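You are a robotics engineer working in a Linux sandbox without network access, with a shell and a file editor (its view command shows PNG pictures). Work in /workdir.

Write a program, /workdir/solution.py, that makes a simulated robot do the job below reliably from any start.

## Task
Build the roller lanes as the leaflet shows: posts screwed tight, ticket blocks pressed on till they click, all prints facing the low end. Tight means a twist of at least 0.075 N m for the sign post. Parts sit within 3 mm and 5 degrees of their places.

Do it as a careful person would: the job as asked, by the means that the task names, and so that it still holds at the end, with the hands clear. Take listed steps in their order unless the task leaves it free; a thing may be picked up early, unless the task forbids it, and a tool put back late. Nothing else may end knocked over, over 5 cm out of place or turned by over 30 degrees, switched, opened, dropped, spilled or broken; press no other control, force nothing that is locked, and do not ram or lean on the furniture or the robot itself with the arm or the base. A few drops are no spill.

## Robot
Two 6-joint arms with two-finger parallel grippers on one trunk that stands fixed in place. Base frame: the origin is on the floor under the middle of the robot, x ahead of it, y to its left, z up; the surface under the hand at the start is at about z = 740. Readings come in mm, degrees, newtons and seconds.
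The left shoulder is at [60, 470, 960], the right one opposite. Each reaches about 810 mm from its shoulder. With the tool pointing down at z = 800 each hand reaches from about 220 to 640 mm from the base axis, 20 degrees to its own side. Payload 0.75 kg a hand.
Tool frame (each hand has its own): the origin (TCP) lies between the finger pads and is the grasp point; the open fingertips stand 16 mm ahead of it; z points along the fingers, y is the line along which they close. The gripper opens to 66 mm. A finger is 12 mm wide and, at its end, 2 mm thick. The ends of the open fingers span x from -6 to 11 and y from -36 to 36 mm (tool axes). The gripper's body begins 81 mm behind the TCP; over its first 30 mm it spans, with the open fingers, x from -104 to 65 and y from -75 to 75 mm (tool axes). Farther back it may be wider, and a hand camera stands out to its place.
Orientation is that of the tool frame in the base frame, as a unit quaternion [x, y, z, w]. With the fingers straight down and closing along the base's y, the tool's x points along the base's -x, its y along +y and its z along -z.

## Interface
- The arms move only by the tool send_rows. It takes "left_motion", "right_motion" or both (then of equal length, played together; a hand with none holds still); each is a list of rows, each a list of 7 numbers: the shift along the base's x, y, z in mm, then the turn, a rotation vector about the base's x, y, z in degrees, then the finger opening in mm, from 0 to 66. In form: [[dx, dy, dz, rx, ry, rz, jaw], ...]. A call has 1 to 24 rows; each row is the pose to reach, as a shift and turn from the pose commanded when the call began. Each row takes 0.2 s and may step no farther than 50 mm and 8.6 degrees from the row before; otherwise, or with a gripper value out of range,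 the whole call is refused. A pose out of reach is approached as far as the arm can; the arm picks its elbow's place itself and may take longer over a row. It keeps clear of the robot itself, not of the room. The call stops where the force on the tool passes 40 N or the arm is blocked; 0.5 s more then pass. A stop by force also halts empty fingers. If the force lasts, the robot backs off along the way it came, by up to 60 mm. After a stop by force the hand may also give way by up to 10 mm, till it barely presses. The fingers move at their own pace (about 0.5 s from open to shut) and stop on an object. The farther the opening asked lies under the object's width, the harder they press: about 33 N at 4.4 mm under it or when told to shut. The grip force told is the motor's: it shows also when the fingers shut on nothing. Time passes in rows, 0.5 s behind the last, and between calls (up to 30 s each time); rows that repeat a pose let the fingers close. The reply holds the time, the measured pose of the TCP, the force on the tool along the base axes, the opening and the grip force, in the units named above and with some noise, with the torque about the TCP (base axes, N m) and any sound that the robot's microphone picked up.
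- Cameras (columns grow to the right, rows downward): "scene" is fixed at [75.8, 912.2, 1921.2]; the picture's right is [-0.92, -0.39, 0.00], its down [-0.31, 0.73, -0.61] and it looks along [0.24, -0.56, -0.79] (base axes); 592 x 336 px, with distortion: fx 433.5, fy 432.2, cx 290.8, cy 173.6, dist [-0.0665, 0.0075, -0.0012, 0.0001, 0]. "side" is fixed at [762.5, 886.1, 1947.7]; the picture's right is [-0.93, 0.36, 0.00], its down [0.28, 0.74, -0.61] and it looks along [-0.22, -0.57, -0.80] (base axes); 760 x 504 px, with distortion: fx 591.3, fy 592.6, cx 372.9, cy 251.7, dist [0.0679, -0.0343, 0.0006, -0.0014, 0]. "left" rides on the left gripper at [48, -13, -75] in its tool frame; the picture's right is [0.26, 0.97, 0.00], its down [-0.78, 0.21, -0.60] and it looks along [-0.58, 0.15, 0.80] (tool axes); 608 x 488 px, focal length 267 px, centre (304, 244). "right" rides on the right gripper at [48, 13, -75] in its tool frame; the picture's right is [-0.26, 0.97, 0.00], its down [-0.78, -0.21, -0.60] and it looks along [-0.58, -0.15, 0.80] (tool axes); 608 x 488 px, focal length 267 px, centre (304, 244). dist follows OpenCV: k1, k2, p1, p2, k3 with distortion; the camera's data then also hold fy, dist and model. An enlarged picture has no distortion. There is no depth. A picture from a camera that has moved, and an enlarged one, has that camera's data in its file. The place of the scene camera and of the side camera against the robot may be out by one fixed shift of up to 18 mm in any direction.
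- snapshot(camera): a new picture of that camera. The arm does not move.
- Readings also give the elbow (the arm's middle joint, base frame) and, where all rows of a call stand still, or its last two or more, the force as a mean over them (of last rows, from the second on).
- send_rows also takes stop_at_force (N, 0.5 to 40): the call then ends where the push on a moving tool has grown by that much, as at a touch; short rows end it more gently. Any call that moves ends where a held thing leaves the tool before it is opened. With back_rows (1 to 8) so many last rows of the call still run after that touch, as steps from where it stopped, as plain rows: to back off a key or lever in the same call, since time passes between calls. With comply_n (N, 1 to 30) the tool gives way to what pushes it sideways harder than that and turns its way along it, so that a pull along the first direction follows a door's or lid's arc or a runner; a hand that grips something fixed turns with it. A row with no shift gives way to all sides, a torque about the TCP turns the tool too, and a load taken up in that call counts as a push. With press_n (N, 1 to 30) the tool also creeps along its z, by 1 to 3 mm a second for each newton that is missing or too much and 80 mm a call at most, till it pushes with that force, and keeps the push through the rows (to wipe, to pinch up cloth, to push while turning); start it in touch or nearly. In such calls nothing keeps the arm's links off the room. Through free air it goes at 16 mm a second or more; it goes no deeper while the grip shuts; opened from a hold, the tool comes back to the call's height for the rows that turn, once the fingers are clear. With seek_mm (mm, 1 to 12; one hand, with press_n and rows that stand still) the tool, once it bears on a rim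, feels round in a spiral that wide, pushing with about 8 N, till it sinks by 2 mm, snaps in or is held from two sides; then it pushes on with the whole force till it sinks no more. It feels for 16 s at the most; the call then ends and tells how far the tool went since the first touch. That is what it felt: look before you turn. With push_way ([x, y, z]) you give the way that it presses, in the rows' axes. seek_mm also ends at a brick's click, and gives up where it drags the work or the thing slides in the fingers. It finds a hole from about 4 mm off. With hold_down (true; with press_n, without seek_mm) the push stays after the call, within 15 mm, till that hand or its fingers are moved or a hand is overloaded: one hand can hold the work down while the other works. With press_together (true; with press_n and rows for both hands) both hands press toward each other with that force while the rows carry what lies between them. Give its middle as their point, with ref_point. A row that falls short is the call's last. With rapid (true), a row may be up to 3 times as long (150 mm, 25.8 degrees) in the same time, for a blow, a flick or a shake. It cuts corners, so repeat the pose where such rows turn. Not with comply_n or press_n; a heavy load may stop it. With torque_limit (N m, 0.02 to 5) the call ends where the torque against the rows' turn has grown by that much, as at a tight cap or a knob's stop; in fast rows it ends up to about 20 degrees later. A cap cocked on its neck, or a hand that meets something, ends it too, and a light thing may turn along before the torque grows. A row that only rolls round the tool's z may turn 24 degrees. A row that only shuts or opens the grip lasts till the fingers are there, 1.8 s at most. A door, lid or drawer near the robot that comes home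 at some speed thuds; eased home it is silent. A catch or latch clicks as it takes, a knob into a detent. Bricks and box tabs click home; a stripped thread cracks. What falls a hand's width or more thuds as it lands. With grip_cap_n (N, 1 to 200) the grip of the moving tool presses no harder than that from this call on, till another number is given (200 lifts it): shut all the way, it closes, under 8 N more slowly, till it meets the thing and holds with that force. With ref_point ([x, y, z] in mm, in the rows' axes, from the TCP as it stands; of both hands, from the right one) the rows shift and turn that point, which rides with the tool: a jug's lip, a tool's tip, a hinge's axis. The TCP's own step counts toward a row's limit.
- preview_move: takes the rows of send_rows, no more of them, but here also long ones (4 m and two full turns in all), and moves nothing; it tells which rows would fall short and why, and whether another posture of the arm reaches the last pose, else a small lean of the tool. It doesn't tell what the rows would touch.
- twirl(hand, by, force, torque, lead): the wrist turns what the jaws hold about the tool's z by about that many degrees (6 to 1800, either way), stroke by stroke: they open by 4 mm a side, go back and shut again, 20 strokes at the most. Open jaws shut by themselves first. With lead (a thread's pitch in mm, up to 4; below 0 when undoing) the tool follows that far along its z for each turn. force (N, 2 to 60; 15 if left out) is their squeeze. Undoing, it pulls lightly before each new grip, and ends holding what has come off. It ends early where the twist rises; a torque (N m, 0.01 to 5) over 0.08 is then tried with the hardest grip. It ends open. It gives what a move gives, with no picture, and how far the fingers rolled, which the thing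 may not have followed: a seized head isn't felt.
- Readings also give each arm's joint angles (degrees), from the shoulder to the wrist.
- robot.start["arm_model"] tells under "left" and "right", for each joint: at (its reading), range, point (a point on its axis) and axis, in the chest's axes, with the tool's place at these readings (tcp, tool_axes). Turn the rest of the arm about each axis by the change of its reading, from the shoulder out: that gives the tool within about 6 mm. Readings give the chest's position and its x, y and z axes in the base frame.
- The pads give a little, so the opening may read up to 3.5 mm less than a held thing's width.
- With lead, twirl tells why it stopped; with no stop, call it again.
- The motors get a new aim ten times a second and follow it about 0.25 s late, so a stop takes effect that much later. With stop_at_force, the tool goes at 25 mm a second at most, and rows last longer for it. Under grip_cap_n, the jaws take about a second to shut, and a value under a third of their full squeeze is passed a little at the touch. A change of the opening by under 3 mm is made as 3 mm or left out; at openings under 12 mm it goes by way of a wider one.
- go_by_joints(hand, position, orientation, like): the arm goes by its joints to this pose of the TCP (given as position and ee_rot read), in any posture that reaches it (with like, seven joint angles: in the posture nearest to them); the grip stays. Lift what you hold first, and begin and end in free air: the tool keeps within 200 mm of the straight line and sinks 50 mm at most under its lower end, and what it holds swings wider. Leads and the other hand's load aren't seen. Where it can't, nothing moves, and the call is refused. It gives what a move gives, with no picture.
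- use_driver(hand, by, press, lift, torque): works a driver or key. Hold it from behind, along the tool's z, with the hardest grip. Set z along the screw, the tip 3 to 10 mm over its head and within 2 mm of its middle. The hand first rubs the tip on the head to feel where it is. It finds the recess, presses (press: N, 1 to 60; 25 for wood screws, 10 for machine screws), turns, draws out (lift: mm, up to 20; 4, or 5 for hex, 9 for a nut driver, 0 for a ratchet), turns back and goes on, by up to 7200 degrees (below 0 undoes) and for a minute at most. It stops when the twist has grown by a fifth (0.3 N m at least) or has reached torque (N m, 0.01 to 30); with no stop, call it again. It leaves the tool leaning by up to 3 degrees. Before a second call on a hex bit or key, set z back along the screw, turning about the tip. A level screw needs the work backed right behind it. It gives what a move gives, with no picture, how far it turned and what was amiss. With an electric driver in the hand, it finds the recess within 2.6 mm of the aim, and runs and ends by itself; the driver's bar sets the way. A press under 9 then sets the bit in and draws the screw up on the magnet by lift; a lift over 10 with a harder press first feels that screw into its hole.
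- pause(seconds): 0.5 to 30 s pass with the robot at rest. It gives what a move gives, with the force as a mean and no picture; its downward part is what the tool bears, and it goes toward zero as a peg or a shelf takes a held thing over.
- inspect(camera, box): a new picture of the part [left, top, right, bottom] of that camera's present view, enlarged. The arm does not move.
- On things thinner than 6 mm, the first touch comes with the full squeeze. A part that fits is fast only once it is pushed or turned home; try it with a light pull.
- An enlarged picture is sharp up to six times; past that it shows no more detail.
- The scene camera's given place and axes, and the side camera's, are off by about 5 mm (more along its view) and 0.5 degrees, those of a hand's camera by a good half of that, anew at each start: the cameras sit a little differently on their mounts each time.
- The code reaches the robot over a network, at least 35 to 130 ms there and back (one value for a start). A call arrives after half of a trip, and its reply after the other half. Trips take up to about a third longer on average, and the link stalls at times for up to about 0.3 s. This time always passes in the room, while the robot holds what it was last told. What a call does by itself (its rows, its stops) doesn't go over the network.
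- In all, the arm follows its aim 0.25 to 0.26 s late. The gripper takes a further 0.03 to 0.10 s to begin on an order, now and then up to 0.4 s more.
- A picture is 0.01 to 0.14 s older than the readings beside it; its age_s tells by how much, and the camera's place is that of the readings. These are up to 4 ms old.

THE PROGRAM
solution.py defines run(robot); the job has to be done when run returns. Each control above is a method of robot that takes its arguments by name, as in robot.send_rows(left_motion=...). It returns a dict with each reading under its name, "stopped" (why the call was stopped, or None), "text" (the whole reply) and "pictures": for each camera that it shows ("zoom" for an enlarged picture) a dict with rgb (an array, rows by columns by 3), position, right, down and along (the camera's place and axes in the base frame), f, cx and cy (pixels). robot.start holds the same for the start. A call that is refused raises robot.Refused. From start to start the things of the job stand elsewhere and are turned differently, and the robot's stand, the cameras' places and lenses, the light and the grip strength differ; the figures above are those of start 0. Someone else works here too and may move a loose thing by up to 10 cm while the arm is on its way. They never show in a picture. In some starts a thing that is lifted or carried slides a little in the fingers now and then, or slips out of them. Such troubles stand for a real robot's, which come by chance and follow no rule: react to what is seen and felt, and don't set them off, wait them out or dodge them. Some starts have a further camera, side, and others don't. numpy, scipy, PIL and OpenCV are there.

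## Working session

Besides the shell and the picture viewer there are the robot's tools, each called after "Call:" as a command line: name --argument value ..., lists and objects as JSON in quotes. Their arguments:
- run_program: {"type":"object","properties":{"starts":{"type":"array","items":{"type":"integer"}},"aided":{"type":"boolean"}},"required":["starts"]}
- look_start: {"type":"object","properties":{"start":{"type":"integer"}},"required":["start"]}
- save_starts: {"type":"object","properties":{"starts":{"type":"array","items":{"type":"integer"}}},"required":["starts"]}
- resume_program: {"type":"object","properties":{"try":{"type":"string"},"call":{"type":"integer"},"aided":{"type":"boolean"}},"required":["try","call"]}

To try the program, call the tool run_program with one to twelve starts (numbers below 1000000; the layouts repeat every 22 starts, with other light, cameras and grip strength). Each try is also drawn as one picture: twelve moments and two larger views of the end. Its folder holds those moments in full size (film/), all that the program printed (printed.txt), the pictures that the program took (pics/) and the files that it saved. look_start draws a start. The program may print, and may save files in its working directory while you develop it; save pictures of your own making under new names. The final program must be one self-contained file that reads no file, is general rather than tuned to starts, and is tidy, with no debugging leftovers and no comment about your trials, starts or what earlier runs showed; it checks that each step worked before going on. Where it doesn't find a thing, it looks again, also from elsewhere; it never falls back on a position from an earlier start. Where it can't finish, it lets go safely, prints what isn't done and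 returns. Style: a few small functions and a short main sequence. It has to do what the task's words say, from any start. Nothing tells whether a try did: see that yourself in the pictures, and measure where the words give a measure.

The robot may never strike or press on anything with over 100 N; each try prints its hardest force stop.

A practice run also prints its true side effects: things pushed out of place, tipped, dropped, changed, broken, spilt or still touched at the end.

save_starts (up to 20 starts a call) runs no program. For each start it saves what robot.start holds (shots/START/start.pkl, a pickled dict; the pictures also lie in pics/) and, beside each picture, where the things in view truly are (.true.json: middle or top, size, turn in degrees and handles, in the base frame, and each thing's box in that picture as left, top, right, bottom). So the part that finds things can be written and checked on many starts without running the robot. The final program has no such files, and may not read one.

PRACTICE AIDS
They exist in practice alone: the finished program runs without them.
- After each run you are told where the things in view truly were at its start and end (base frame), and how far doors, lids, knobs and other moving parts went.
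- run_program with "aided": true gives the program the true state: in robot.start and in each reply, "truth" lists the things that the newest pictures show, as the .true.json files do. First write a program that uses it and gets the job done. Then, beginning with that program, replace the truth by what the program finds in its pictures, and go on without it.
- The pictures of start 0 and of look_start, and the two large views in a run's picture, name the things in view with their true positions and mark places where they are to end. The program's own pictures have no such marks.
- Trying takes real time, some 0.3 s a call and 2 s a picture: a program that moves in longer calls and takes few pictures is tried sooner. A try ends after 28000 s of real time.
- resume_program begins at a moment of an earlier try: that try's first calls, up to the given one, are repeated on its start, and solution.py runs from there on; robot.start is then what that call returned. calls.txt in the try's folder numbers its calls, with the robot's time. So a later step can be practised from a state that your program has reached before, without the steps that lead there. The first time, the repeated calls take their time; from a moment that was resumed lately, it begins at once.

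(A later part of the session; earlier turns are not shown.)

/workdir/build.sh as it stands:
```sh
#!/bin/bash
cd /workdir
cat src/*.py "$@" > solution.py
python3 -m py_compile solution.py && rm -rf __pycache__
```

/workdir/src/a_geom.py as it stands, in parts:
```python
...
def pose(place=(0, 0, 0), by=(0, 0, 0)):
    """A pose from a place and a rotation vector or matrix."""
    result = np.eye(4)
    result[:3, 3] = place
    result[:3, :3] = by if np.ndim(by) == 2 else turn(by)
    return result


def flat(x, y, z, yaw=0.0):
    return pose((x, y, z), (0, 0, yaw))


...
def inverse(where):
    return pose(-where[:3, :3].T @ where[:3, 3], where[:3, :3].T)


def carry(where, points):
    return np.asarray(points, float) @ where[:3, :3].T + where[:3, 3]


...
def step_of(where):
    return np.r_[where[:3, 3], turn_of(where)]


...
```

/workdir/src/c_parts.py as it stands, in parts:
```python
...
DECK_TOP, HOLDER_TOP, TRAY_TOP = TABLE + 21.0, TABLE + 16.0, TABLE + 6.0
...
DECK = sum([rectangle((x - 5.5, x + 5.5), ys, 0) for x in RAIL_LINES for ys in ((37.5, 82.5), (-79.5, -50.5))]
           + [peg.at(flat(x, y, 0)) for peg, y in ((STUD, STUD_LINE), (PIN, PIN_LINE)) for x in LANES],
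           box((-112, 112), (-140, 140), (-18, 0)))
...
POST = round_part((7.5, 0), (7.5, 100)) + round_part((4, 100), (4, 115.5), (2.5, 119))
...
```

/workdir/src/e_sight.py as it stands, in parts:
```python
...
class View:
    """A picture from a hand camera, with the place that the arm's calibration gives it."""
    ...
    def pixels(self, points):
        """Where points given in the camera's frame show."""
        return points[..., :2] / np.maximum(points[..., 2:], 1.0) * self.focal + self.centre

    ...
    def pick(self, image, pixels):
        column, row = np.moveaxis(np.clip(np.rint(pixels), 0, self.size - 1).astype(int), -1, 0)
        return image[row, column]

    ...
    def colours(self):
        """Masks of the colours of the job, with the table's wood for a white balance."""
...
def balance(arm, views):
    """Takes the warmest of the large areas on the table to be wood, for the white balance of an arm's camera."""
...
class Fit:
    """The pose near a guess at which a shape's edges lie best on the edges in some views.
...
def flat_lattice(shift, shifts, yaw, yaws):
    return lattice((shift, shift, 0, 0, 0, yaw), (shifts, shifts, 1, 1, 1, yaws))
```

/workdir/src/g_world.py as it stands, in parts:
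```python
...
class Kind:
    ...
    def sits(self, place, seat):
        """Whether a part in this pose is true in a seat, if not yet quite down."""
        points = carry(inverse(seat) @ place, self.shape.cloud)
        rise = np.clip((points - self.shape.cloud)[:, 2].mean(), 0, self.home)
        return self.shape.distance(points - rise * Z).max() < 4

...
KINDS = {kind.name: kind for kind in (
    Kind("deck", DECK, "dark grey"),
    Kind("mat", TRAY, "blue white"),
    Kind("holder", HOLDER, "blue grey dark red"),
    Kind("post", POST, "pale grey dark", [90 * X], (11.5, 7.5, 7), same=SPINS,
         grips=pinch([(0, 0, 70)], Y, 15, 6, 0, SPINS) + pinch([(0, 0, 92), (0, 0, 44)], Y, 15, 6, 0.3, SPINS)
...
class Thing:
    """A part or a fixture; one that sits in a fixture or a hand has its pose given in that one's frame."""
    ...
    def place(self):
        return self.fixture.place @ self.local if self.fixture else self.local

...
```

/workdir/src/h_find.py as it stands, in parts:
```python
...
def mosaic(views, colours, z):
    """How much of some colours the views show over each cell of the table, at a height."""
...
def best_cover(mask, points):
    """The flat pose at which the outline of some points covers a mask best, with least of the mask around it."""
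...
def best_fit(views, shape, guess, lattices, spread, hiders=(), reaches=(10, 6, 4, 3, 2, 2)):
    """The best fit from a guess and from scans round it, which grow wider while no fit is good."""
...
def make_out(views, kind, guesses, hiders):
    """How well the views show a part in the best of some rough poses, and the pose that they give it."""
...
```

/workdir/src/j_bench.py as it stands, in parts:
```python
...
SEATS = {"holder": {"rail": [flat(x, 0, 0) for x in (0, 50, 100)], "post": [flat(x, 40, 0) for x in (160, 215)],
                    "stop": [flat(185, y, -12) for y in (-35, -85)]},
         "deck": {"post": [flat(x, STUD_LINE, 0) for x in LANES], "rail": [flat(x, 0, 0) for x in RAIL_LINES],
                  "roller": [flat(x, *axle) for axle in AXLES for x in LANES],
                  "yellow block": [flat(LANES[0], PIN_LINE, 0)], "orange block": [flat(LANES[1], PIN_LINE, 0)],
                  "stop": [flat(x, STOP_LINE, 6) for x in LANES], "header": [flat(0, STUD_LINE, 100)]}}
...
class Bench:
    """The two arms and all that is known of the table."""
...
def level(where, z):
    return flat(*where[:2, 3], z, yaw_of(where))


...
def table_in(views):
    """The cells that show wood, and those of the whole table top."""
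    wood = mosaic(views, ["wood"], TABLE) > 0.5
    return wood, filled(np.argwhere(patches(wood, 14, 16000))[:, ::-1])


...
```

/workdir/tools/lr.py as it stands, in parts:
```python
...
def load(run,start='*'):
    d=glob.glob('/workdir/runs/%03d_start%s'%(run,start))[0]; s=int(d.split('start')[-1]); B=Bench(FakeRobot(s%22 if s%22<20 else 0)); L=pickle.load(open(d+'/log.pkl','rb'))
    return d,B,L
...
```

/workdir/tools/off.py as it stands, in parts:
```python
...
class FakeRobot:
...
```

```bash
cd /workdir; cat src/e_sight.py; cat tools/ed.py
```

```text
# ---------------------------------------------------------------- pictures

class View:
    """A picture from a hand camera, with the place that the arm's calibration gives it."""

    def __init__(self, arm, picture):
        self.arm, self.read, self.width, self.rgb = arm, arm.read, arm.width, picture["rgb"]
        self.focal, self.centre = picture["f"], np.array([picture["cx"], picture["cy"]]) - 0.5
        self.size = np.array(self.rgb.shape[1::-1])
        axes = Rotation.from_matrix(np.column_stack([picture[k] for k in ("right", "down", "along")]))
        arm.mounts.append(step_of(inverse(arm.forward(arm.read)) @ pose(picture["position"], axes.as_matrix())))
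        self.blind = fingers(self.width)
        self.smooth = cv2.GaussianBlur(self.rgb.astype(np.float32), (0, 0), 0.8)

    @property
    def tool(self):
        return self.arm.forward(self.read + self.arm.offsets)

    @property
    def camera(self):
        return self.tool @ self.arm.lens

    def pixels(self, points):
        """Where points given in the camera's frame show."""
        return points[..., :2] / np.maximum(points[..., 2:], 1.0) * self.focal + self.centre

    def cover(self, shape, where):
        """The pixels that a shape covers, from its pose in the camera's frame."""
        mask = np.zeros(self.size[::-1], np.uint8)
        for solid in shape.solids:
            cv2.fillConvexPoly(mask, cv2.convexHull(self.pixels(carry(where, solid)).astype(np.int32)), 1)
        return mask

    @cached_property
    def clear(self):
        """The pixels that the fingers, and what they hold, leave free."""
        mask = self.cover(self.blind, inverse(self.arm.lens))
        mask[[0, -1]] = mask[:, [0, -1]] = 1
        return cv2.dilate(mask, np.ones((7, 7), np.uint8)) == 0

    def behind(self, load):
        """The same view, blind where a held part shows."""
        view = copy(self)
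        if load:
            view.blind += load.shape.at(load.local)
            vars(view).pop("clear", None)
        return view

    def pick(self, image, pixels):
        column, row = np.moveaxis(np.clip(np.rint(pixels), 0, self.size - 1).astype(int), -1, 0)
        return image[row, column]

    def shows(self, points):
        return (points[..., 2] > 15) & self.pick(self.clear, self.pixels(points))

    def samples(self, shape, where, hiders=(), step=5.0):
        """Points on a shape's edges that should show here, and the edges' directions."""
        local = inverse(self.camera) @ where
        eye = inverse(local)[:3, 3]
        a, b, one, other = shape.edges.transpose(1, 0, 2)
        live = ((a - eye) * one).sum(1) * ((a - eye) * other).sum(1) <= 0
        a, b = a[live], b[live]
        near, far = carry(local, a), carry(local, b)
        spans = length(np.cross(near, far)) / np.maximum(length(near + far) / 2, 60) ** 2 * self.focal
        ends = np.cumsum(spans)
        marks = np.arange(step / 2, ends[-1], step)
        edge = np.searchsorted(ends, marks)
        points = b[edge] + ((ends[edge] - marks) / spans[edge])[:, None] * (a - b)[edge]
        keep = self.shows(carry(local, points))
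        for other_shape, other_place in [(shape, where), *hiders]:
            into = inverse(other_place) @ where
            keep[keep] = ~other_shape.hides(carry(into, eye), carry(into, points[keep]))
        return points[keep], unit(b - a)[edge][keep]

    def across(self, local, points, along):
        """The pixels of edge points and the edges' normals in the picture."""
        at = self.pixels(carry(local, points))
        way = unit(self.pixels(carry(local, points + along)) - at)
        return at, way[:, ::-1] * [-1, 1]

    def nearest_edges(self, at, normal, reach):
        """For each pixel the best edge along its normal, and how plain that edge is."""
        steps = np.arange(-reach - 1.5, reach + 1.6, 0.5)
        spots = at[:, None] + steps[:, None] * normal[:, None]
        sideways = normal[:, None, ::-1] * [1.5, -1.5]
        colours = np.mean([cv2.remap(self.smooth, (spots + k * sideways).astype(np.float32), None, cv2.INTER_LINEAR,
                                     borderMode=cv2.BORDER_REPLICATE) for k in (-1, 0, 1)], axis=0)
        change = length(colours[:, 2:] - colours[:, :-2])
        before, middle, after = change[:, :-2], change[:, 1:-1], change[:, 2:]
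        contrast = middle / (colours[:, 2:-2].mean(2) + 25)
        worth = ((middle >= before) & (middle > after) & (contrast > 0.035)) * np.sqrt(contrast.clip(0, 0.4))
        best = np.arange(len(at)), (worth * np.exp(-(steps[2:-2] / reach) ** 2)).argmax(1)
        bend = np.minimum(before[best] - 2 * middle[best] + after[best], -1e-6)
        shift = steps[2:-2][best[1]] + (0.25 * (before[best] - after[best]) / bend).clip(-0.5, 0.5)
        return at + shift[:, None] * normal, (worth[best] > 0) * np.minimum(contrast[best] / 0.12, 1)

    @property
    def tints(self):
        """Red and blue against green, and the green itself, as logarithms."""
        return np.log(self.smooth + 4) @ np.float32([[1, 0, 0], [-1, -1, 1], [0, 1, 0]])

    @cached_property
    def colours(self):
        """Masks of the colours of the job, with the table's wood for a white balance."""
        bright, glare = self.smooth > 244, self.smooth.min(2) > 238
        burnt = bright[..., 0] & self.arm.dazzled
        wooden = (abs(self.tints - self.arm.wood) < (0.12, 0.15, 0.7)).all(2) & ~burnt
        wood = np.median(self.tints[wooden], 0) if wooden.mean() > 0.08 else self.arm.wood
        red, blue, light = np.moveaxis(self.tints - wood + (0.2, -0.32, 0), 2, 0)
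        red = np.where(burnt & (abs(blue + 0.4) < 0.27), np.maximum(red, 0.1), red)
        plain = (abs(red + 0.02) < 0.12) & (abs(blue) < 0.13) | glare
        warm = red + 0.1 * bright[..., 0] + 0.2 * patches(burnt & ~bright[..., 1] & (abs(blue + 0.62) < 0.2), 12, 0)
        masks = dict(wood=(abs(red - 0.2) < 0.12) & (abs(blue + 0.34) < 0.17), white=plain & (light > 0.1) | glare,
                     grey=plain & (abs(light + 0.25) < 0.5), dark=plain & (light < -0.5), blue=abs(blue - 0.4) < 0.2,
                     navy=blue > 0.62, yellow=(blue < -0.3) & (blue + 3 * red < -0.22),
                     orange=(blue < -0.33) & (warm > 0.36) & (warm - blue / 2 > 0.6),
                     red=(blue > -0.2) & (red > 0.3), pale=plain & (light > -0.5))
        for printed in ("navy", "yellow", "orange"):
            masks[printed] = cv2.morphologyEx(np.uint8(masks[printed]), cv2.MORPH_CLOSE, np.ones((21, 21))) > 0
        return masks

    @cached_property
    def slopes(self):
        """The strongest colour change at each pixel, as a vector of length up to 1."""
        change = np.stack([cv2.Sobel(self.smooth, -1, 1 - k, k) / 8 for k in (0, 1)], -1)
        change = np.take_along_axis(change, length(change).argmax(2)[..., None, None], 2)[:, :, 0]
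        contrast = length(change) / (self.smooth.mean(2) + 25)
        return unit(change) * ((contrast - 0.01) / 0.05).clip(0, 1)[..., None]


def balance(arm, views):
    """Takes the warmest of the large areas on the table to be wood, for the white balance of an arm's camera."""
    spots = corners(range(300, 800, 8), range(-700, 700, 8), [TABLE])
    seen = [(view, carry(inverse(view.camera), spots)) for view in views if view.arm is arm]
    tints = np.vstack([view.pick(view.tints, view.pixels(points[view.shows(points)])) for view, points in seen])
    wood = np.median(np.array_split(tints[np.argsort(tints[:, 0] - tints[:, 1])], 10)[7], 0)
    unburnt = (abs(tints - wood) < (0.2, 0.15, 0.5)).all(1) & (tints[:, 0] + tints[:, 2] < np.log(250))
    arm.dazzled = wood[0] + wood[2] > np.log(255) and unburnt.any()
    arm.wood = np.median(tints[unburnt], 0) if arm.dazzled else wood


class Fit:
    """The pose near a guess at which a shape's edges lie best on the edges in some views.

    spread says how far off the guess may be, in mm and degrees along the shape's own axes.
    """

    def __init__(self, views, shape, guess, spread, reaches=(6, 4, 3, 2), hiders=()):
        self.place, self.share, self.count = guess, 0.0, 0
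        self.knowledge = prior = np.diag(1 / np.square(spread, dtype=float))
        for reach in reaches:
            self.pairs = [p for p in (self.match(view, shape, hiders, reach) for view in views) if p]
            if not self.pairs:
                return
            for _ in range(4):
                miss, slope, plain = (np.concatenate(x) for x in zip(*(self.misses(*p) for p in self.pairs)))
                weight = plain / (1 + (miss / (0.3 * reach)) ** 2) ** 2
                self.knowledge = slope.T * weight @ slope + prior
                pull = slope.T * weight @ miss - prior @ step_of(inverse(guess) @ self.place)
                self.place = stepped(self.place, np.linalg.solve(self.knowledge, pull))
            self.weight, self.count = weight, int(np.sum((plain > 0) & (abs(miss) < 1)))
            self.share = self.count / len(miss)

    def match(self, view, shape, hiders, reach):
        points, along = view.samples(shape, self.place, hiders)
        if len(points):
            at, normal = view.across(inverse(view.camera) @ self.place, points, along)
            return (view, points, normal, *view.nearest_edges(at, normal, reach))

    def misses(self, view, points, normal, found, plain):
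        local = inverse(view.camera) @ self.place
        seen = carry(local, points)
        slope = np.c_[normal, -(normal * seen[:, :2]).sum(1) / seen[:, 2]] * view.focal / seen[:, 2:] @ local[:3, :3]
        return ((found - view.pixels(seen)) * normal).sum(1), np.c_[slope, np.radians(np.cross(points, slope))], plain


def scan(view, shape, guess, steps, hiders=(), best=2):
    """Those steps from a guess that put the shape's edges best on the picture's."""
    points, along = view.samples(shape, guess, hiders)
    if len(points) < 8:
        return []
    points, along = (x[::len(points) // 150 + 1] for x in (points, along))
    local = inverse(view.camera) @ guess
    turns = local[:3, :3] @ turn(steps[:, 3:])
    seen = points @ turns.transpose(0, 2, 1) + carry(local, steps[:, :3])[:, None]
    at = view.pixels(seen)
    way = unit(view.pixels(seen + along @ turns.transpose(0, 2, 1)) - at)
    slope = view.pick(view.slopes, at)
    agree = abs(way[..., 0] * slope[..., 1] - way[..., 1] * slope[..., 0]) - abs((way * slope).sum(2))
    score, found = (agree * view.pick(view.clear, at)).mean(1), []
    for _ in range(best):
        k = score.argmax()
        found.append(stepped(guess, steps[k]))
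        score[length(at - at[k]).mean(1) < 3] = -1
    return found


def lattice(spread, counts):
    return np.array(list(itertools.product(*(np.linspace(-s, s, n) if n > 1 else [0] for s, n in zip(spread, counts)))))


def flat_lattice(shift, shifts, yaw, yaws):
    return lattice((shift, shift, 0, 0, 0, yaw), (shifts, shifts, 1, 1, 1, yaws))
def full(p): return '/workdir/'+(p if '/' in p else 'src/%s.py'%p)
def sub(p,a,b):
    p=full(p); s=open(p).read(); assert s.count(a)>=1,(p,a); open(p,'w').write(s.replace(a,b,1))
def cut(p,a,b,new=''):
    p=full(p); s=open(p).read(); i=s.index(a); j=s.index(b,i) if b else len(s); open(p,'w').write(s[:i]+new+s[j:])
```

```bash
cd /workdir/tools; cat lr.py | head -60; cat build.sh; cat > t204.py <<'E'
from lr import *
import lr
d='/workdir/runs/059_start204/pics/'; B=Bench(FakeRobot(0))
deck=Thing(KINDS['deck'],flat(445,-15,DECK_TOP,float(sys.argv[1]))); B.things=[deck]
seats=SEATS['deck']['post']
print([carry(deck.place,s[:3,3]) for s in seats])
ims=[]
for n in '339_left 341_left 343_left 345_left 347_left 349_left 353_right 355_right 357_right 359_right 361_right 363_right 368_left 370_left 372_left 374_left 376_left 381_right 383_right 385_right 388_right 390_right'.split()[10:]:
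    ims.append(cv2.imread(d+n+'.png'))
m=np.vstack([np.hstack(ims[i:i+4]) for i in range(0,12,4)]); cv2.imwrite('/workdir/tmp/m.jpg',cv2.resize(m,None,fx=.7,fy=.7))
E
python3 t204.py 95
```

```text
from off import *
import off
def load(run,start='*'):
    d=glob.glob('/workdir/runs/%03d_start%s'%(run,start))[0]; s=int(d.split('start')[-1]); B=Bench(FakeRobot(s%22 if s%22<20 else 0)); L=pickle.load(open(d+'/log.pkl','rb'))
    return d,B,L
def restore(B,d):
    d=pickle.load(open(d,'rb'))
    for A,own in zip(B.arms,d['arms']): A.__dict__.update({k:v for k,v in own.items() if k not in('robot','reply')})
    B.__dict__.update({k:v for k,v in d['bench'].items() if k!='robot'}); B.things=[Thing(KINDS[n],None) for n,_,_ in d['things']]
    for t,(_,f,own) in zip(B.things,d['things']): t.__dict__.update(own); t.fixture=None if f is None else B.arms[f=='right'] if isinstance(f,str) else B.things[f]
def views(B,L,n):
    A=dict(zip(('left','right'),B.arms)); return [view_of(A,e) for e in L if e['kind']=='pic' and e['n']==n]
def before(d,B,n):
    """restores the last checkpoint before picture n"""
    import re
    call=None
    for l in open(d+'/out.txt'):
        if l.startswith('== call'): call=int(l.split()[2])
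        if '[s%03d]'%n in l: break
    restore(B,d+'/ck%04d.pkl'%call)
_restore=restore
def restore(B,d):
    _restore(B,d)
    for k,v in B.__dict__.pop('lost',{}).items(): B.traces[k]=[v]
[array([323.66, -73.8 , 761.  ]), array([315.3 ,  21.84, 761.  ])]cat: build.sh: No such file or directory
```

View /workdir/tmp/m.jpg

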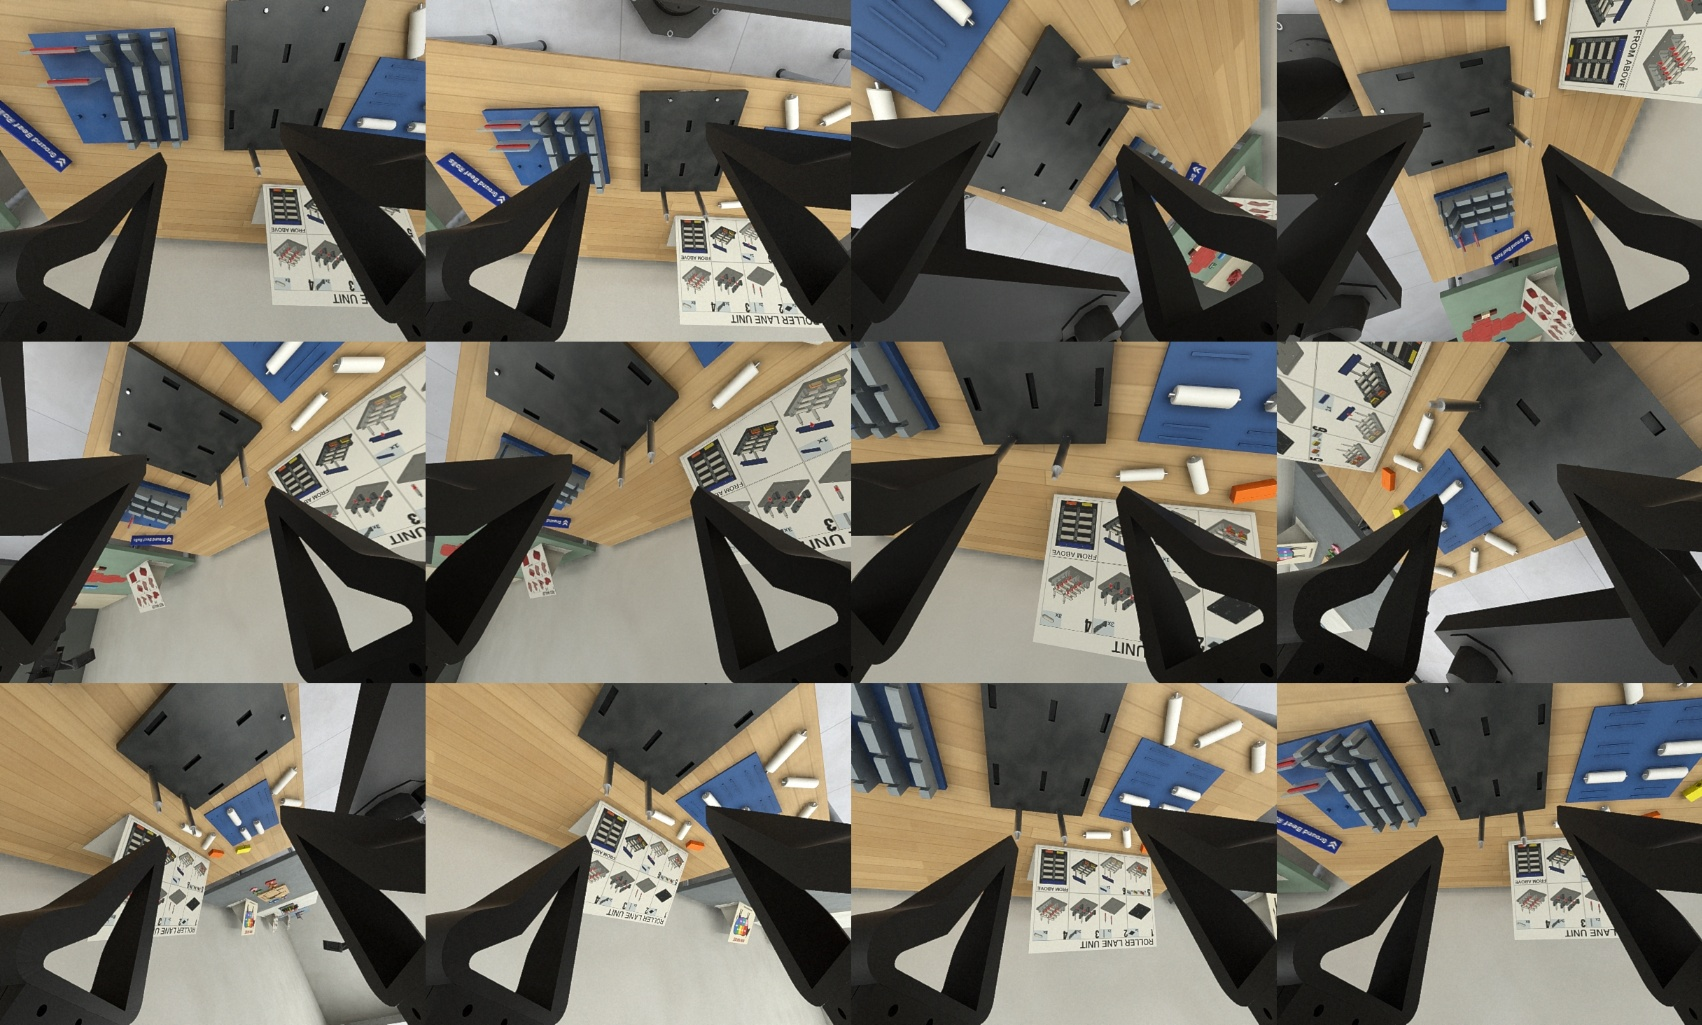

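```bash
cd /workdir/tools; grep -n "KINDS = " -B2 -A32 ../src/g_world.py; grep -n "colours" ../src/*.py | grep -v e_sight; sed -n 130,192p ../src/h_find.py; cat > t204.py <<'E'
from lr import *
import lr
d='/workdir/runs/059_start204/pics/'; B=Bench(FakeRobot(0))
deck=Thing(KINDS['deck'],flat(445,-15,DECK_TOP,-84)); B.things=[deck]
seats=SEATS['deck']['post']
print([carry(deck.place,s[:3,3]) for s in seats])
def mk(n):
    f=d+n+'.json'; c=json.load(open(f)); A=B.arms['right' in n]
    v=View(A,dict(c,rgb=cv2.imread(f[:-4]+'png')[...,::-1],f=c.get('f',267),cx=c.get('cx',304),cy=c.get('cy',244)))
    cam=pose(c['position'],Rotation.from_matrix(np.column_stack([c[k] for k in('right','down','along')])).as_matrix())
    v.__class__=type('V',(View,),dict(camera=cam)); return v
ov=[mk(n) for n in '339_left 341_left 343_left 345_left 347_left 349_left 353_right 355_right 357_right 359_right 361_right 363_right'.split()]
for A in B.arms: balance(A,ov)
vs=[]
for n in '368_left 370_left 372_left 374_left 376_left 381_right 383_right 385_right 388_right 390_right'.split():
    v=mk(n)
    fit=best_fit([v],DECK,deck.place,[flat_lattice(40,27,6,5)],(20,20,20,5,5,5),reaches=(16,10,6,4,3,2,2))
    print(n,round(fit.share,2))
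    if fit.share>.55:
        v.__class__=type('V',(View,),dict(camera=deck.place@inverse(fit.place)@v.camera)); vs.append(v)
kind=KINDS['post']
for s in seats:
    sc,pl=make_out(vs,kind,[deck.place@s],[(DECK,deck.place)])
    print(sc,step_of(inverse(deck.place@s)@pl).round(1),kind.sits(pl,deck.place@s))
    inside=carry(pl,(kind.painted.cloud+kind.pivot)/2)
    for c in ('grey','dark','pale','wood'):
        print(c,np.round([v.pick(v.colours[c],v.pixels(carry(inverse(v.camera),inside))).mean() for v in vs],2))
    print(np.round([np.median(v.pick(v.tints-v.arm.wood+(0.2,-.32,0),v.pixels(carry(inverse(v.camera),inside))),0) for v in vs],2).T)
E
time python3 t204.py
```

```text
83-BLOCK_MARKS = [((0, -9, 16), 24 * X, 12 * Z, 1), ((0, 9, 16), 12 * Z, 24 * X, -1),
84-               ((0, 0, 0), 5 * Y, 9 * X, 1), ((0, 0, 32), 9 * X, 5 * Y, -1)]
85:KINDS = {kind.name: kind for kind in (
86-    Kind("deck", DECK, "dark grey"),
87-    Kind("mat", TRAY, "blue white"),
88-    Kind("holder", HOLDER, "blue grey dark red"),
89-    Kind("post", POST, "pale grey dark", [90 * X], (11.5, 7.5, 7), same=SPINS,
90-         grips=pinch([(0, 0, 70)], Y, 15, 6, 0, SPINS) + pinch([(0, 0, 92), (0, 0, 44)], Y, 15, 6, 0.3, SPINS)
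91-         + pinch([(0, 0, 25)], Y, 15, 6, 1, SPINS)
92-         + pinch([(0, 0, z) for z in (15, 50, 85)], Y, 15, 12, 1.5, SPINS, 15)),
93-    Kind("rail", RAIL, "pale grey dark", [90 * Y, -90 * Y], (11, 2.5, 8),
94-         grips=pinch([(0, 12, 27), (0, -36, 22)], X, 16, 5) + pinch([(0, 60, 32), (0, -78, 42)], X, 16, 5, 0.8)
95-         + sum((pinch([(0, y, top / 2)], Z, top, 10, 1 + abs(y) / 80) for y, top in RAIL_HEIGHTS), [])),
96-    Kind("roller", ROLLER, "white", way=(24.5, 9, 0), same=np.concatenate([ROLLS, ROLLS @ flat(0, 0, 0, 180)]),
97-         grips=pinch([(0, 0, 0)], Y, 22, 9.5, 0, ROLLS) + pinch([(0, 0, 0)], Y, 22, 13, 0.5, ROLLS)
98-         + pinch([(-22, 0, 0), (22, 0, 0)], Y, 22, 13, 0.8, ROLLS)
99-         + pinch([(-34, 0, 0), (34, 0, 0)], Y, 22, 13, 2, ROLLS)),
100-    Kind("stop", STOP, "red", [90 * X], (50.5, 6, 0), same=spins(Z, 180),
101-         grips=pinch([(0, 0, 42)], Y, 9, 7) + pinch([(-24, 0, 42), (24, 0, 42)], Y, 9, 7, 0.8)
102-         + pinch([(-30, 0, 30), (0, 0, 30), (30, 0, 30)], Z, 60, 14, 1)),
103-    Kind("yellow block", BLOCK, "yellow", BLOCK_RESTS, (12, 1.8, 6), BLOCK_GRIPS, marks=BLOCK_MARKS),
104-    Kind("orange block", BLOCK, "orange", BLOCK_RESTS, (12, 1.8, 6), BLOCK_GRIPS, marks=BLOCK_MARKS),
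105-    Kind("header", HEADER, "navy", [0 * X, 90 * X, -122 * X], (19, 8, 0),
106-         marks=[((0, -14, 25), 75 * X, 12 * Z, 1), ((0, -10, 28), 9 * Z, 75 * X, -1)],
107-         grips=pinch([(0, -12, 34)], Y, 4, 4) + pinch([(-35, -12, 34), (35, -12, 34)], Y, 4, 4, 0.5)
108-         + pinch([(-70, -12, 34), (70, -12, 34)], Y, 4, 4, 1.2)
109-         + pinch([(x, -11, 25) for x in (-40, 0, 40)], Z, 50, 5, 1)
110-         + pinch([(x, -8, 25) for x in (-40, 0, 40)], Z, 50, 10, 2.5)
111-         + pinch([(x, -12, 43) for x in (-50, 0, 50)], Y, 4, 6, 1.5)
112-         + pinch([(x, 2, 7) for x in (-75, -30, 0, 30, 75)], Z, 14, 9, 2.5)))}
113-
114-
115-class Thing:
116-    """A part or a fixture; one that sits in a fixture or a hand has its pose given in that one's frame."""
117-
../src/g_world.py:37:    """A sort of thing: its shape, its colours, how it can lie, its way into its seat, its grips and symmetries.
../src/g_world.py:43:    def __init__(self, name, shape, colours, rests=(0 * X,), way=(0, 0, 0), grips=(), same=(np.eye(4),), marks=()):
../src/g_world.py:44:        self.name, self.shape, self.colours, (self.entry, self.home, self.push) = name, shape, colours.split(), way
../src/h_find.py:9:def mosaic(views, colours, z):
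../src/h_find.py:10:    """How much of some colours the views show over each cell of the table, at a height."""
../src/h_find.py:16:        masks = np.uint8(np.dstack([view.clear, np.any([view.colours[colour] for colour in colours], 0)]))
../src/h_find.py:112:    masks = [mosaic(views, kind.colours, TABLE + np.clip(14, top / 2, top)) for top in np.max(outlines, 1)[:, 2]]
../src/h_find.py:139:    coloured = cv2.dilate(cv2.erode(np.uint8(view.colours[colour]), np.ones((3, 3))), np.ones((7, 7)))
../src/h_find.py:176:    signs, tops = [unexplained(view, kind.colours[0], things, free) for view in views], -grown(-heights(things), 4)
../src/h_find.py:211:    tint = np.median([view.pick(view.colours[kind.colours[0]], view.pixels(carry(inverse(view.camera), inside))).mean()
../src/j_bench.py:171:    deck = level(best_cover(mosaic(views, KINDS["deck"].colours, DECK_TOP) * table_in(views)[1], outline)[1], DECK_TOP)
../src/j_bench.py:205:        grey = "grey" in kind.colours

def unexplained(view, colour, things, free):
    """What speaks for a stray part at each pixel over the free cells: its colour off and on known parts, and edges."""
    into, ends = inverse(view.camera), GRID[::50, ::50].reshape(-1, 3) + TABLE * UP
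    ends = ends[carry(into, ends)[:, 2] > 50]
    warp = cv2.findHomography(np.float32(cells(ends)), view.pixels(carry(into, ends)))[0]
    seen = view.clear * cv2.warpPerspective(np.float32(free), warp, tuple(view.size))
    parts = sum(view.cover(thing.shape, into @ thing.place) for thing in things if thing.kind.entry)
    known = cv2.dilate(np.uint8(parts), np.ones((5, 5))) > 0
    coloured = cv2.dilate(cv2.erode(np.uint8(view.colours[colour]), np.ones((3, 3))), np.ones((7, 7)))
    signs = [~known * (1.3 * coloured - 0.3), known * coloured, np.where(known, 0.3, 1) * length(view.slopes)]
    return np.float32(seen * signs).transpose(1, 2, 0)


def twins(kind, place, shares):
    """The poses that give a part much the same outline: slid along and rolled round its length, and end for end."""
    sizes = np.ptp(kind.shape.cloud, axis=0)
    across, _, along = np.eye(3)[np.argsort(sizes)]
    slides = [pose(share * sizes * along) for share in shares]
    return np.array([place @ a @ b @ c for a, b, c in itertools.product(slides, spins(along, 45), spins(across, 180))])


def breed(views, signs, kind, tops, spots, turns, spreads, trusts, play=70):
    """Evolves lines of poses of a part that rests on some tops; gives the best of each line and how well it shows."""
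    points = CHANCE.choice(kind.shape.cloud, 70)
    weights = np.where(kind.painted.distance(points)[:, None] < 0.1, 1, Z)
    weights = weights / weights.sum(0) * trusts
    for spread in spreads:
        cloud = (points - kind.pivot) @ turns.swapaxes(-1, -2) + spots[..., None, :]
        gap = (cloud[..., 2] - under(tops, cloud)).min(-1)
        fall = (gap - gap.clip(0, play))[..., None] * UP
        cloud, spots = cloud - fall[..., None, :], spots - fall
        blurred = [cv2.GaussianBlur(sign, (0, 0), spread / 2) for sign in signs]
        shown = sum(view.pick(sign, view.pixels(carry(inverse(view.camera), cloud)))
                    for view, sign in zip(views, blurred))
        scores = (shown * weights).sum((-2, -1)) * np.exp(-((spots[..., 2] - under(tops, spots)) / 130) ** 2)
        best = np.arange(len(scores))[:, None], np.argsort(-scores)[:, np.arange(250) % min(scores.shape[1], 25)]
        spots, turns = spots[best], turns[best]
        found = sorted(zip(scores.max(1), map(pose, spots[:, 0], turns[:, 0])), key=lambda find: -find[0])
        noise = CHANCE.normal(0, spread, (2, *spots.shape)) * CHANCE.uniform(size=(*spots.shape[:2], 1))
        spots, turns = spots + noise[0], turn(1.5 * noise[1].reshape(-1, 3)).reshape(turns.shape) @ turns
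    return found


def hunt(views, kind, things, free):
    """Rough poses for a part where most of its colour is unexplained."""
    signs, tops = [unexplained(view, kind.colours[0], things, free) for view in views], -grown(-heights(things), 4)
    turns, spots = Rotation.random(30000, 0).as_matrix().reshape(15, -1, 3, 3), CHANCE.choice(GRID[free], (15, 2000))
    finds = [breed(views, signs, kind, tops, spots[k::3], turns[k::3], (12, 10, 8), (1, 0.2, 0), 14)[0]
             for k in range(3)]
    score, place = max(finds, key=lambda find: find[0])
    say("  hunt", kind.name, "%.2f" % score, place[:3, 3])
    if score < 0.2:
        return []
    spots, turns, tops = np.tile(place[:3, 3], (15, 600, 1)), turns[:, :600], tops.clip(TABLE, DECK_TOP)
    place = breed(views, signs, kind, tops, spots, turns, (10, 8, 6, 5, 4, 3), (1, 0.4, 0.5))[0][1]
    lines = twins(kind, place, (-0.2, 0, 0.2))[:, None, :3]
    found = breed(views, signs, kind, tops, lines[..., 3], lines[..., :3], (8, 6, 5, 4, 3, 3, 2, 2), (1, 0.8, 2))
    places = [place @ pose(-kind.pivot) for _, place in found]
    return [place for k, place in enumerate(places) if not any(kind.sits(place, other) for other in places[:k])][:12]


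def make_out(views, kind, guesses, hiders):
[array([565.29,  45.91, 761.  ]), array([575.33, -49.57, 761.  ])]
368_left 0.79
370_left 0.76
372_left 0.92
374_left 0.91
376_left 0.85
381_right 0.78
383_right 0.92
385_right 0.84
388_right 0.96
390_right 0.91
0.3474170816435636 [-1.4  1.9  3.5  0.6  0.7 14.5] True
grey [0.02 0.14 0.07 0.   0.1  0.04 0.08 0.   0.03 0.04]
dark [0.21 0.47 0.25 0.13 0.52 0.62 0.25 0.51 0.43 0.43]
pale [0.02 0.1  0.   0.   0.09 0.03 0.   0.   0.01 0.  ]
wood [0.42 0.3  0.23 0.5  0.17 0.26 0.42 0.29 0.15 0.12]
[[ 0.16  0.08  0.14  0.15  0.08  0.05  0.14  0.1   0.1   0.1 ]
 [-0.15 -0.08 -0.15 -0.17 -0.06 -0.06 -0.17 -0.12 -0.12 -0.1 ]
 [-0.63 -0.86 -0.42 -0.64 -1.03 -1.12 -0.74 -0.86 -0.96 -1.02]]
0.4211423122822063 [-0.1 -0.4 -0.5  0.5 -0.9 -0.2] True
grey [0.09 0.   0.   0.   0.   0.   0.01 0.01 0.   0.  ]
dark [0.4  0.27 0.16 0.24 0.6  0.32 0.26 0.63 0.51 0.47]
pale [0. 0. 0. 0. 0. 0. 0. 0. 0. 0.]
wood [0.32 0.59 0.37 0.3  0.24 0.68 0.38 0.23 0.14 0.23]
[[ 0.12  0.12  0.13  0.12  0.09  0.19  0.13  0.09  0.1   0.08]
 [-0.12 -0.17 -0.16 -0.14 -0.1  -0.32 -0.16 -0.1  -0.11 -0.13]
 [-0.73 -0.95 -0.89 -0.87 -1.21 -0.18 -0.93 -0.95 -0.92 -1.06]]
real	0m3.479s
user	0m3.441s
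sys	0m0.160s
```

```bash
cd /workdir/tools; grep -n "def consensus" -A28 ../src/h_find.py; sed -n 36,58p ../src/g_world.py; grep -n "^POST" -A2 ../src/c_parts.py; cat > tpost.py <<'E'
from lr import *
def mk(B,f):
    c=json.load(open(f)); A=B.arms['right' in f.split('/')[-1]]
    v=View(A,dict(c,rgb=cv2.imread(f[:-4]+'png')[...,::-1],f=c.get('f',267),cx=c.get('cx',304),cy=c.get('cy',244)))
    cam=pose(c['position'],Rotation.from_matrix(np.column_stack([c[k] for k in('right','down','along')])).as_matrix())
    v.__class__=type('V',(View,),dict(camera=cam)); return v
kind=KINDS['post']
for a in sys.argv[1:]:
    d=glob.glob('/workdir/runs/05[6-9]_start%s/pics/'%a)[0]; B=Bench(FakeRobot(0))
    fs=[f for f in sorted(glob.glob(d+'*.json'),key=lambda f:int(f.split('/')[-1].split('_')[0])) if '/000_' not in f][2:34]
    V=[mk(B,f) for f in fs]; ov=V[:12]
    for A in B.arms: balance(A,ov)
    outline=carry(KINDS["deck"].rests[0],DECK.cloud)
    deck=level(best_cover(mosaic(ov,KINDS["deck"].colours,DECK_TOP)*table_in(ov)[1],outline)[1],DECK_TOP)
    vs=V[12::2]; free=(20,20,20,5,5,5)
    fits=[best_fit([v],DECK,deck,[flat_lattice(48,29,8,5)],free,reaches=(16,10,6,4,3,2,2)) for v in vs]
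    turned=[Fit([v],DECK,f.place@flat(0,0,0,180),free,(4,3,2)) for v,f in zip(vs,fits)]
    if sum(f.count for f in turned)>sum(f.count for f in fits): fits,deck=turned,deck@flat(0,0,0,180)
    good=[]
    for v,f in zip(vs,fits):
        if f.share>.55: v.__class__=type('V',(View,),dict(camera=deck@inverse(f.place)@v.camera)); good.append(v)
    out=[]
    for s in SEATS['deck']['post']:
        for v in good: v.colours['pale'][:]=True
        sc,pl=make_out(good,kind,[deck@s],[(DECK,deck)])
        f=Fit(good,POST,deck@s@pose(2*Z),(1,1,2,1,1,1),(4,3,2),[(DECK,deck)])
        out.append('%.2f %d fit %.2f'%(sc,kind.sits(pl,deck@s),f.share))
    print(a,len(good),out,flush=True)
E
(python3 tpost.py 204 203 202 205 206 207 > ../tmp/a.txt 2>&1 & python3 tpost.py 208 209 194 195 196 197 > ../tmp/b.txt 2>&1; wait); cat ../tmp/a.txt ../tmp/b.txt
```

```text
94:def consensus(views, kind, shape, base, rest, hiders):
95-    """How well the nearest views show a thing that rests near a base, and the pose that they give it."""
96-    def worth(view):
97-        seen = carry(inverse(view.camera) @ base @ rest, shape.cloud)
98-        return view.shows(seen).mean() ** 2 / length(seen).mean()
99-
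100-    views, steps = sorted(views, key=worth)[-3:], flat_lattice(10, 9, 4, 3)
101-    fits = [best_fit([view], shape.at(rest), base, [steps], (4, 4, 3, 1, 2, 3), hiders, (5, 3, 2)) for view in views]
102-    weights = np.array([fit.count * fit.share for fit in fits]) + 1e-6
103-    shares = [min(fit.share, fit.count / 14) + 0.1 * marks_agree(view, kind, fit.place @ rest)
104-              for view, fit in zip(views, fits)]
105-    step = np.average([step_of(inverse(base) @ fit.place) for fit in fits], 0, weights)
106-    return np.average(shares, weights=weights), stepped(base, step) @ rest
107-
108-
109-def locate(views, kind, shape, count, free, ground, hiders):
110-    """Scores and places, the best first, of things of a kind on the free cells, till so many of them are sure."""
111-    outlines, places = [carry(rest, kind.painted.cloud) for rest in kind.rests[:3]], []
112-    masks = [mosaic(views, kind.colours, TABLE + np.clip(14, top / 2, top)) for top in np.max(outlines, 1)[:, 2]]
113-    for _ in range(count + 3):
114-        found = []
115-        for rest, points, mask in zip(kind.rests, outlines, masks):
116-            cover, where = best_cover(mask * free, points)
117-            covered = filled(cells(carry(where, points)))
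118-            for flip in (0, 180) if cover > 0.3 else ():
119-                base = where @ flat(0, 0, np.average(ground.clip(0, TRAY_TOP), weights=covered), flip)
120-                share, place = consensus(views, kind, shape, base, rest, hiders)
121-                found.append((share + 0.2 * cover - kind.unusual * (rest is not kind.rests[0]), place, covered))
122-        if not found or sum(score > SURE for score, _ in places) == count:
class Kind:
    """A sort of thing: its shape, its colours, how it can lie, its way into its seat, its grips and symmetries.

    The way is the height at which it enters, the height under which it is home, and the push that it may need.
    A mark is a patch on a face (its middle and two half sides) that bears a print or a hole (1) or is plain (-1).
    """

    def __init__(self, name, shape, colours, rests=(0 * X,), way=(0, 0, 0), grips=(), same=(np.eye(4),), marks=()):
        self.name, self.shape, self.colours, (self.entry, self.home, self.push) = name, shape, colours.split(), way
        self.same, self.marks, self.unusual = np.array(same), marks, 0.25 * (name == "header")
        self.painted = Shape(shape.solids[1:]) if name == "stop" else shape
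        self.from_afar = POST_GLEAM if name == "post" else shape
        self.middle, self.pivot = ((cloud.min(0) + cloud.max(0)) / 2 for cloud in (shape.cloud, self.painted.cloud))
        self.rests = [pose(by=by) @ pose(-self.pivot) for by in rests]
        self.rests = [shifted(rest, -carry(rest, shape.cloud)[:, 2].min() * UP) for rest in self.rests]
        self.grips, self.points, self.widths, self.costs = (np.array([grip[k] for grip in grips]) for k in range(4))

    @cached_property
    def likeness(self):
        """For each grip a number that it shares with those that the part's symmetry makes the same."""
        alike = (self.same[:, None] @ self.grips).reshape(len(self.same), -1, 16)
        return (alike @ np.sqrt(np.arange(2, 18))).min(0).round(3)

35:POST = round_part((7.5, 0), (7.5, 100)) + round_part((4, 100), (4, 115.5), (2.5, 119))
36:POST_GLEAM = round_part((6.1, 0), (6.1, 100)) + round_part((3.3, 100), (3.3, 115.5), (2, 119))
37-STOP = box((-46, 46), (-2, 2), (0, 60)) + box((-39, 39), (-4.4, 4.4), (38.2, 45.8))
38-ROLLER = (round_part((9.5, -38.5), (11, -37), (11, 37), (9.5, 38.5))
204 10 ['0.35 0 fit 0.25', '0.34 0 fit 0.13']
Traceback (most recent call last):
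  File "/workdir/tools/tpost.py", line 25, in <module>
    sc,pl=make_out(good,kind,[deck@s],[(DECK,deck)])
          ~~~~~~~~^^^^^^^^^^^^^^^^^^^^^^^^^^^^^^^^^^
  File "/workdir/src/h_find.py", line 209, in make_out
    share, place = consensus(near, kind, kind.from_afar, base, inverse(base) @ place @ pose(-kind.pivot), hiders)
                   ~~~~~~~~~^^^^^^^^^^^^^^^^^^^^^^^^^^^^^^^^^^^^^^^^^^^^^^^^^^^^^^^^^^^^^^^^^^^^^^^^^^^^^^^^^^^^^
  File "/workdir/src/h_find.py", line 105, in consensus
    step = np.average([step_of(inverse(base) @ fit.place) for fit in fits], 0, weights)
ZeroDivisionError: Weights sum to zero, can't be normalized
208 9 ['0.38 0 fit 0.25', '0.29 0 fit 0.14']
209 10 ['0.43 0 fit 0.21', '0.29 0 fit 0.23']
194 10 ['0.31 0 fit 0.15', '0.29 0 fit 0.11']
195 10 ['0.32 0 fit 0.21', '0.29 0 fit 0.13']
196 10 ['0.22 0 fit 0.25', '0.31 0 fit 0.13']
197 10 ['0.25 0 fit 0.18', '0.30 0 fit 0.10']
```

```bash
cd /workdir; python3 - <<'E'
import glob,json
d='runs/059_start203/'
fs=[f for f in sorted(glob.glob(d+'pics/*.json'),key=lambda f:int(f.split('/')[-1].split('_')[0])) if '/000_' not in f]
calls=[l.split() for l in open(d+'calls.txt') if 'snapshot' in l or 'inspect' in l]
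print(len(fs),len(calls))
for f,c in zip(fs,calls):
    if 1100<float(c[1])<2260: print(f.split('/')[-1][:-5],c[1],[round(x) for x in json.load(open(f))['position']],end=' | ')
E
```

```text
333 333
641_left 1102.4 [360, 474, 896] | 650_zoom 1118.1 [441, 36, 920] | 651_left 1118.2 [441, 36, 920] | 671_left 1148.3 [445, 36, 941] | 674_left 1155.1 [587, 451, 897] | 686_zoom 1176.3 [420, -60, 924] | 687_left 1176.4 [420, -60, 924] | 701_left 1197.2 [412, -58, 938] | 706_left 1207.2 [375, 260, 905] | 716_zoom 1225.5 [396, 20, 924] | 717_left 1225.5 [396, 20, 924] | 729_left 1242.6 [388, 20, 944] | 733_left 1252.1 [530, 405, 892] | 746_zoom 1272.5 [367, 31, 919] | 747_left 1272.6 [367, 31, 919] | 766_left 1302.6 [371, 34, 938] | 769_left 1309.3 [475, 304, 876] | 778_zoom 1323.4 [339, 138, 915] | 779_left 1323.5 [339, 138, 914] | 793_left 1343.0 [338, 143, 933] | 797_left 1353.0 [556, 218, 907] | 806_zoom 1367.6 [390, -42, 924] | 807_left 1367.7 [390, -42, 924] | 824_left 1394.2 [405, -41, 939] | 827_zoom 1400.9 [480, 133, 907] | 830_left 1407.4 [638, 228, 900] | 841_left 1429.4 [454, 74, 1052] | 844_right 1435.4 [425, -106, 1057] | 857_right 1461.2 [314, -229, 882] | 877_left 1490.6 [215, 418, 1164] | 879_left 1494.1 [370, 420, 1162] | 881_left 1496.0 [422, 409, 1137] | 883_left 1498.8 [405, 144, 1144] | 885_left 1500.5 [360, 151, 1164] | 887_left 1503.2 [220, 144, 1163] | 890_right 1508.2 [223, -416, 1161] | 892_right 1511.7 [377, -412, 1161] | 894_right 1513.4 [430, -400, 1140] | 896_right 1516.2 [403, -128, 1141] | 898_right 1518.2 [361, -138, 1161] | 900_right 1521.1 [216, -134, 1164] | 903_zoom 1542.8 [439, -324, 932] | 906_right 1552.3 [357, -279, 891] | 915_right 1563.8 [365, -245, 906] | 918_zoom 1572.6 [546, -23, 907] | 919_right 1572.7 [546, -23, 907] | 935_zoom 1597.3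 [548, -17, 906] | 936_right 1597.4 [548, -17, 906] | 953_zoom 1625.2 [543, -20, 900] | 954_right 1625.2 [543, -20, 900] | 974_zoom 1656.1 [546, -21, 898] | 975_right 1656.2 [546, -21, 898] | 979_right 1669.9 [348, -211, 888] | 997_left 1698.2 [227, 404, 1161] | 999_left 1701.5 [376, 404, 1162] | 1001_left 1703.1 [430, 393, 1140] | 1003_left 1706.0 [413, 126, 1143] | 1005_left 1707.9 [368, 137, 1162] | 1007_left 1710.7 [225, 128, 1168] | 1010_right 1715.6 [224, -434, 1165] | 1012_right 1719.1 [375, -426, 1162] | 1014_right 1721.2 [428, -417, 1139] | 1016_right 1724.1 [403, -145, 1144] | 1018_right 1726.0 [359, -156, 1158] | 1020_right 1728.6 [214, -151, 1165] | 1025_zoom 1756.2 [436, -47, 912] | 1029_right 1768.5 [298, -122, 855] | 1042_zoom 1792.6 [518, -103, 868] | 1043_right 1792.7 [518, -103, 868] | 1061_right 1823.5 [525, -111, 892] | 1066_zoom 1840.9 [574, 530, 911] | 1069_left 1845.2 [539, 364, 864] | 1080_left 1864.8 [438, 104, 986] | 1083_right 1870.6 [385, -127, 1073] | 1095_right 1894.1 [440, -38, 1058] | 1098_left 1901.1 [432, 139, 999] | 1109_zoom 1923.6 [557, 44, 914] | 1110_left 1923.7 [557, 44, 914] | 1126_zoom 1947.5 [555, 46, 918] | 1127_left 1947.6 [555, 46, 918] | 1143_zoom 1973.1 [559, 46, 911] | 1144_left 1973.1 [559, 46, 911] | 1146_zoom 1975.7 [556, 50, 910] | 1147_left 1975.8 [556, 50, 910] | 1164_zoom 2004.0 [554, 53, 915] | 1165_left 2004.0 [554, 53, 915] | 1179_zoom 2025.8 [560, 49, 919] | 1180_left 2025.9 [560, 49, 919] | 1197_left 2052.3 [559, 64, 931] | 1200_left 2058.3 [502, 34, 936] | 1219_right 2093.6 [484, -335, 930] | 1229_zoom 2111.7 [515, -15, 968] | 1230_right 2111.7 [515, -15, 968] | 1250_zoom 2146.6 [513, -12, 962] | 1251_right 2146.7 [513, -12, 962] | 1272_zoom 2181.7 [513, -11, 967] | 1273_right 2181.8 [513, -11, 967] | 1294_zoom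 2218.6 [514, -15, 968] | 1295_right 2218.7 [514, -15, 969] | 1317_right 2254.7 [515, -17, 963] | 
```

```bash
cd /workdir; python3 - <<'E'
import cv2,numpy as np
d='runs/059_start203/pics/'
ims=[]
for n in '793_left 885_left 1005_left 1110_left 1127_left 1147_left 1165_left 1180_left 1197_left 1200_left 1230_right 1317_right'.split():
    im=cv2.imread(d+n+'.png'); cv2.putText(im,n,(5,480),0,.8,(0,255,255),2); ims.append(im)
m=np.vstack([np.hstack(ims[i:i+4]) for i in range(0,12,4)]); cv2.imwrite('tmp/m.jpg',cv2.resize(m,None,fx=.8,fy=.8))
E
```

```text
(no output)
```

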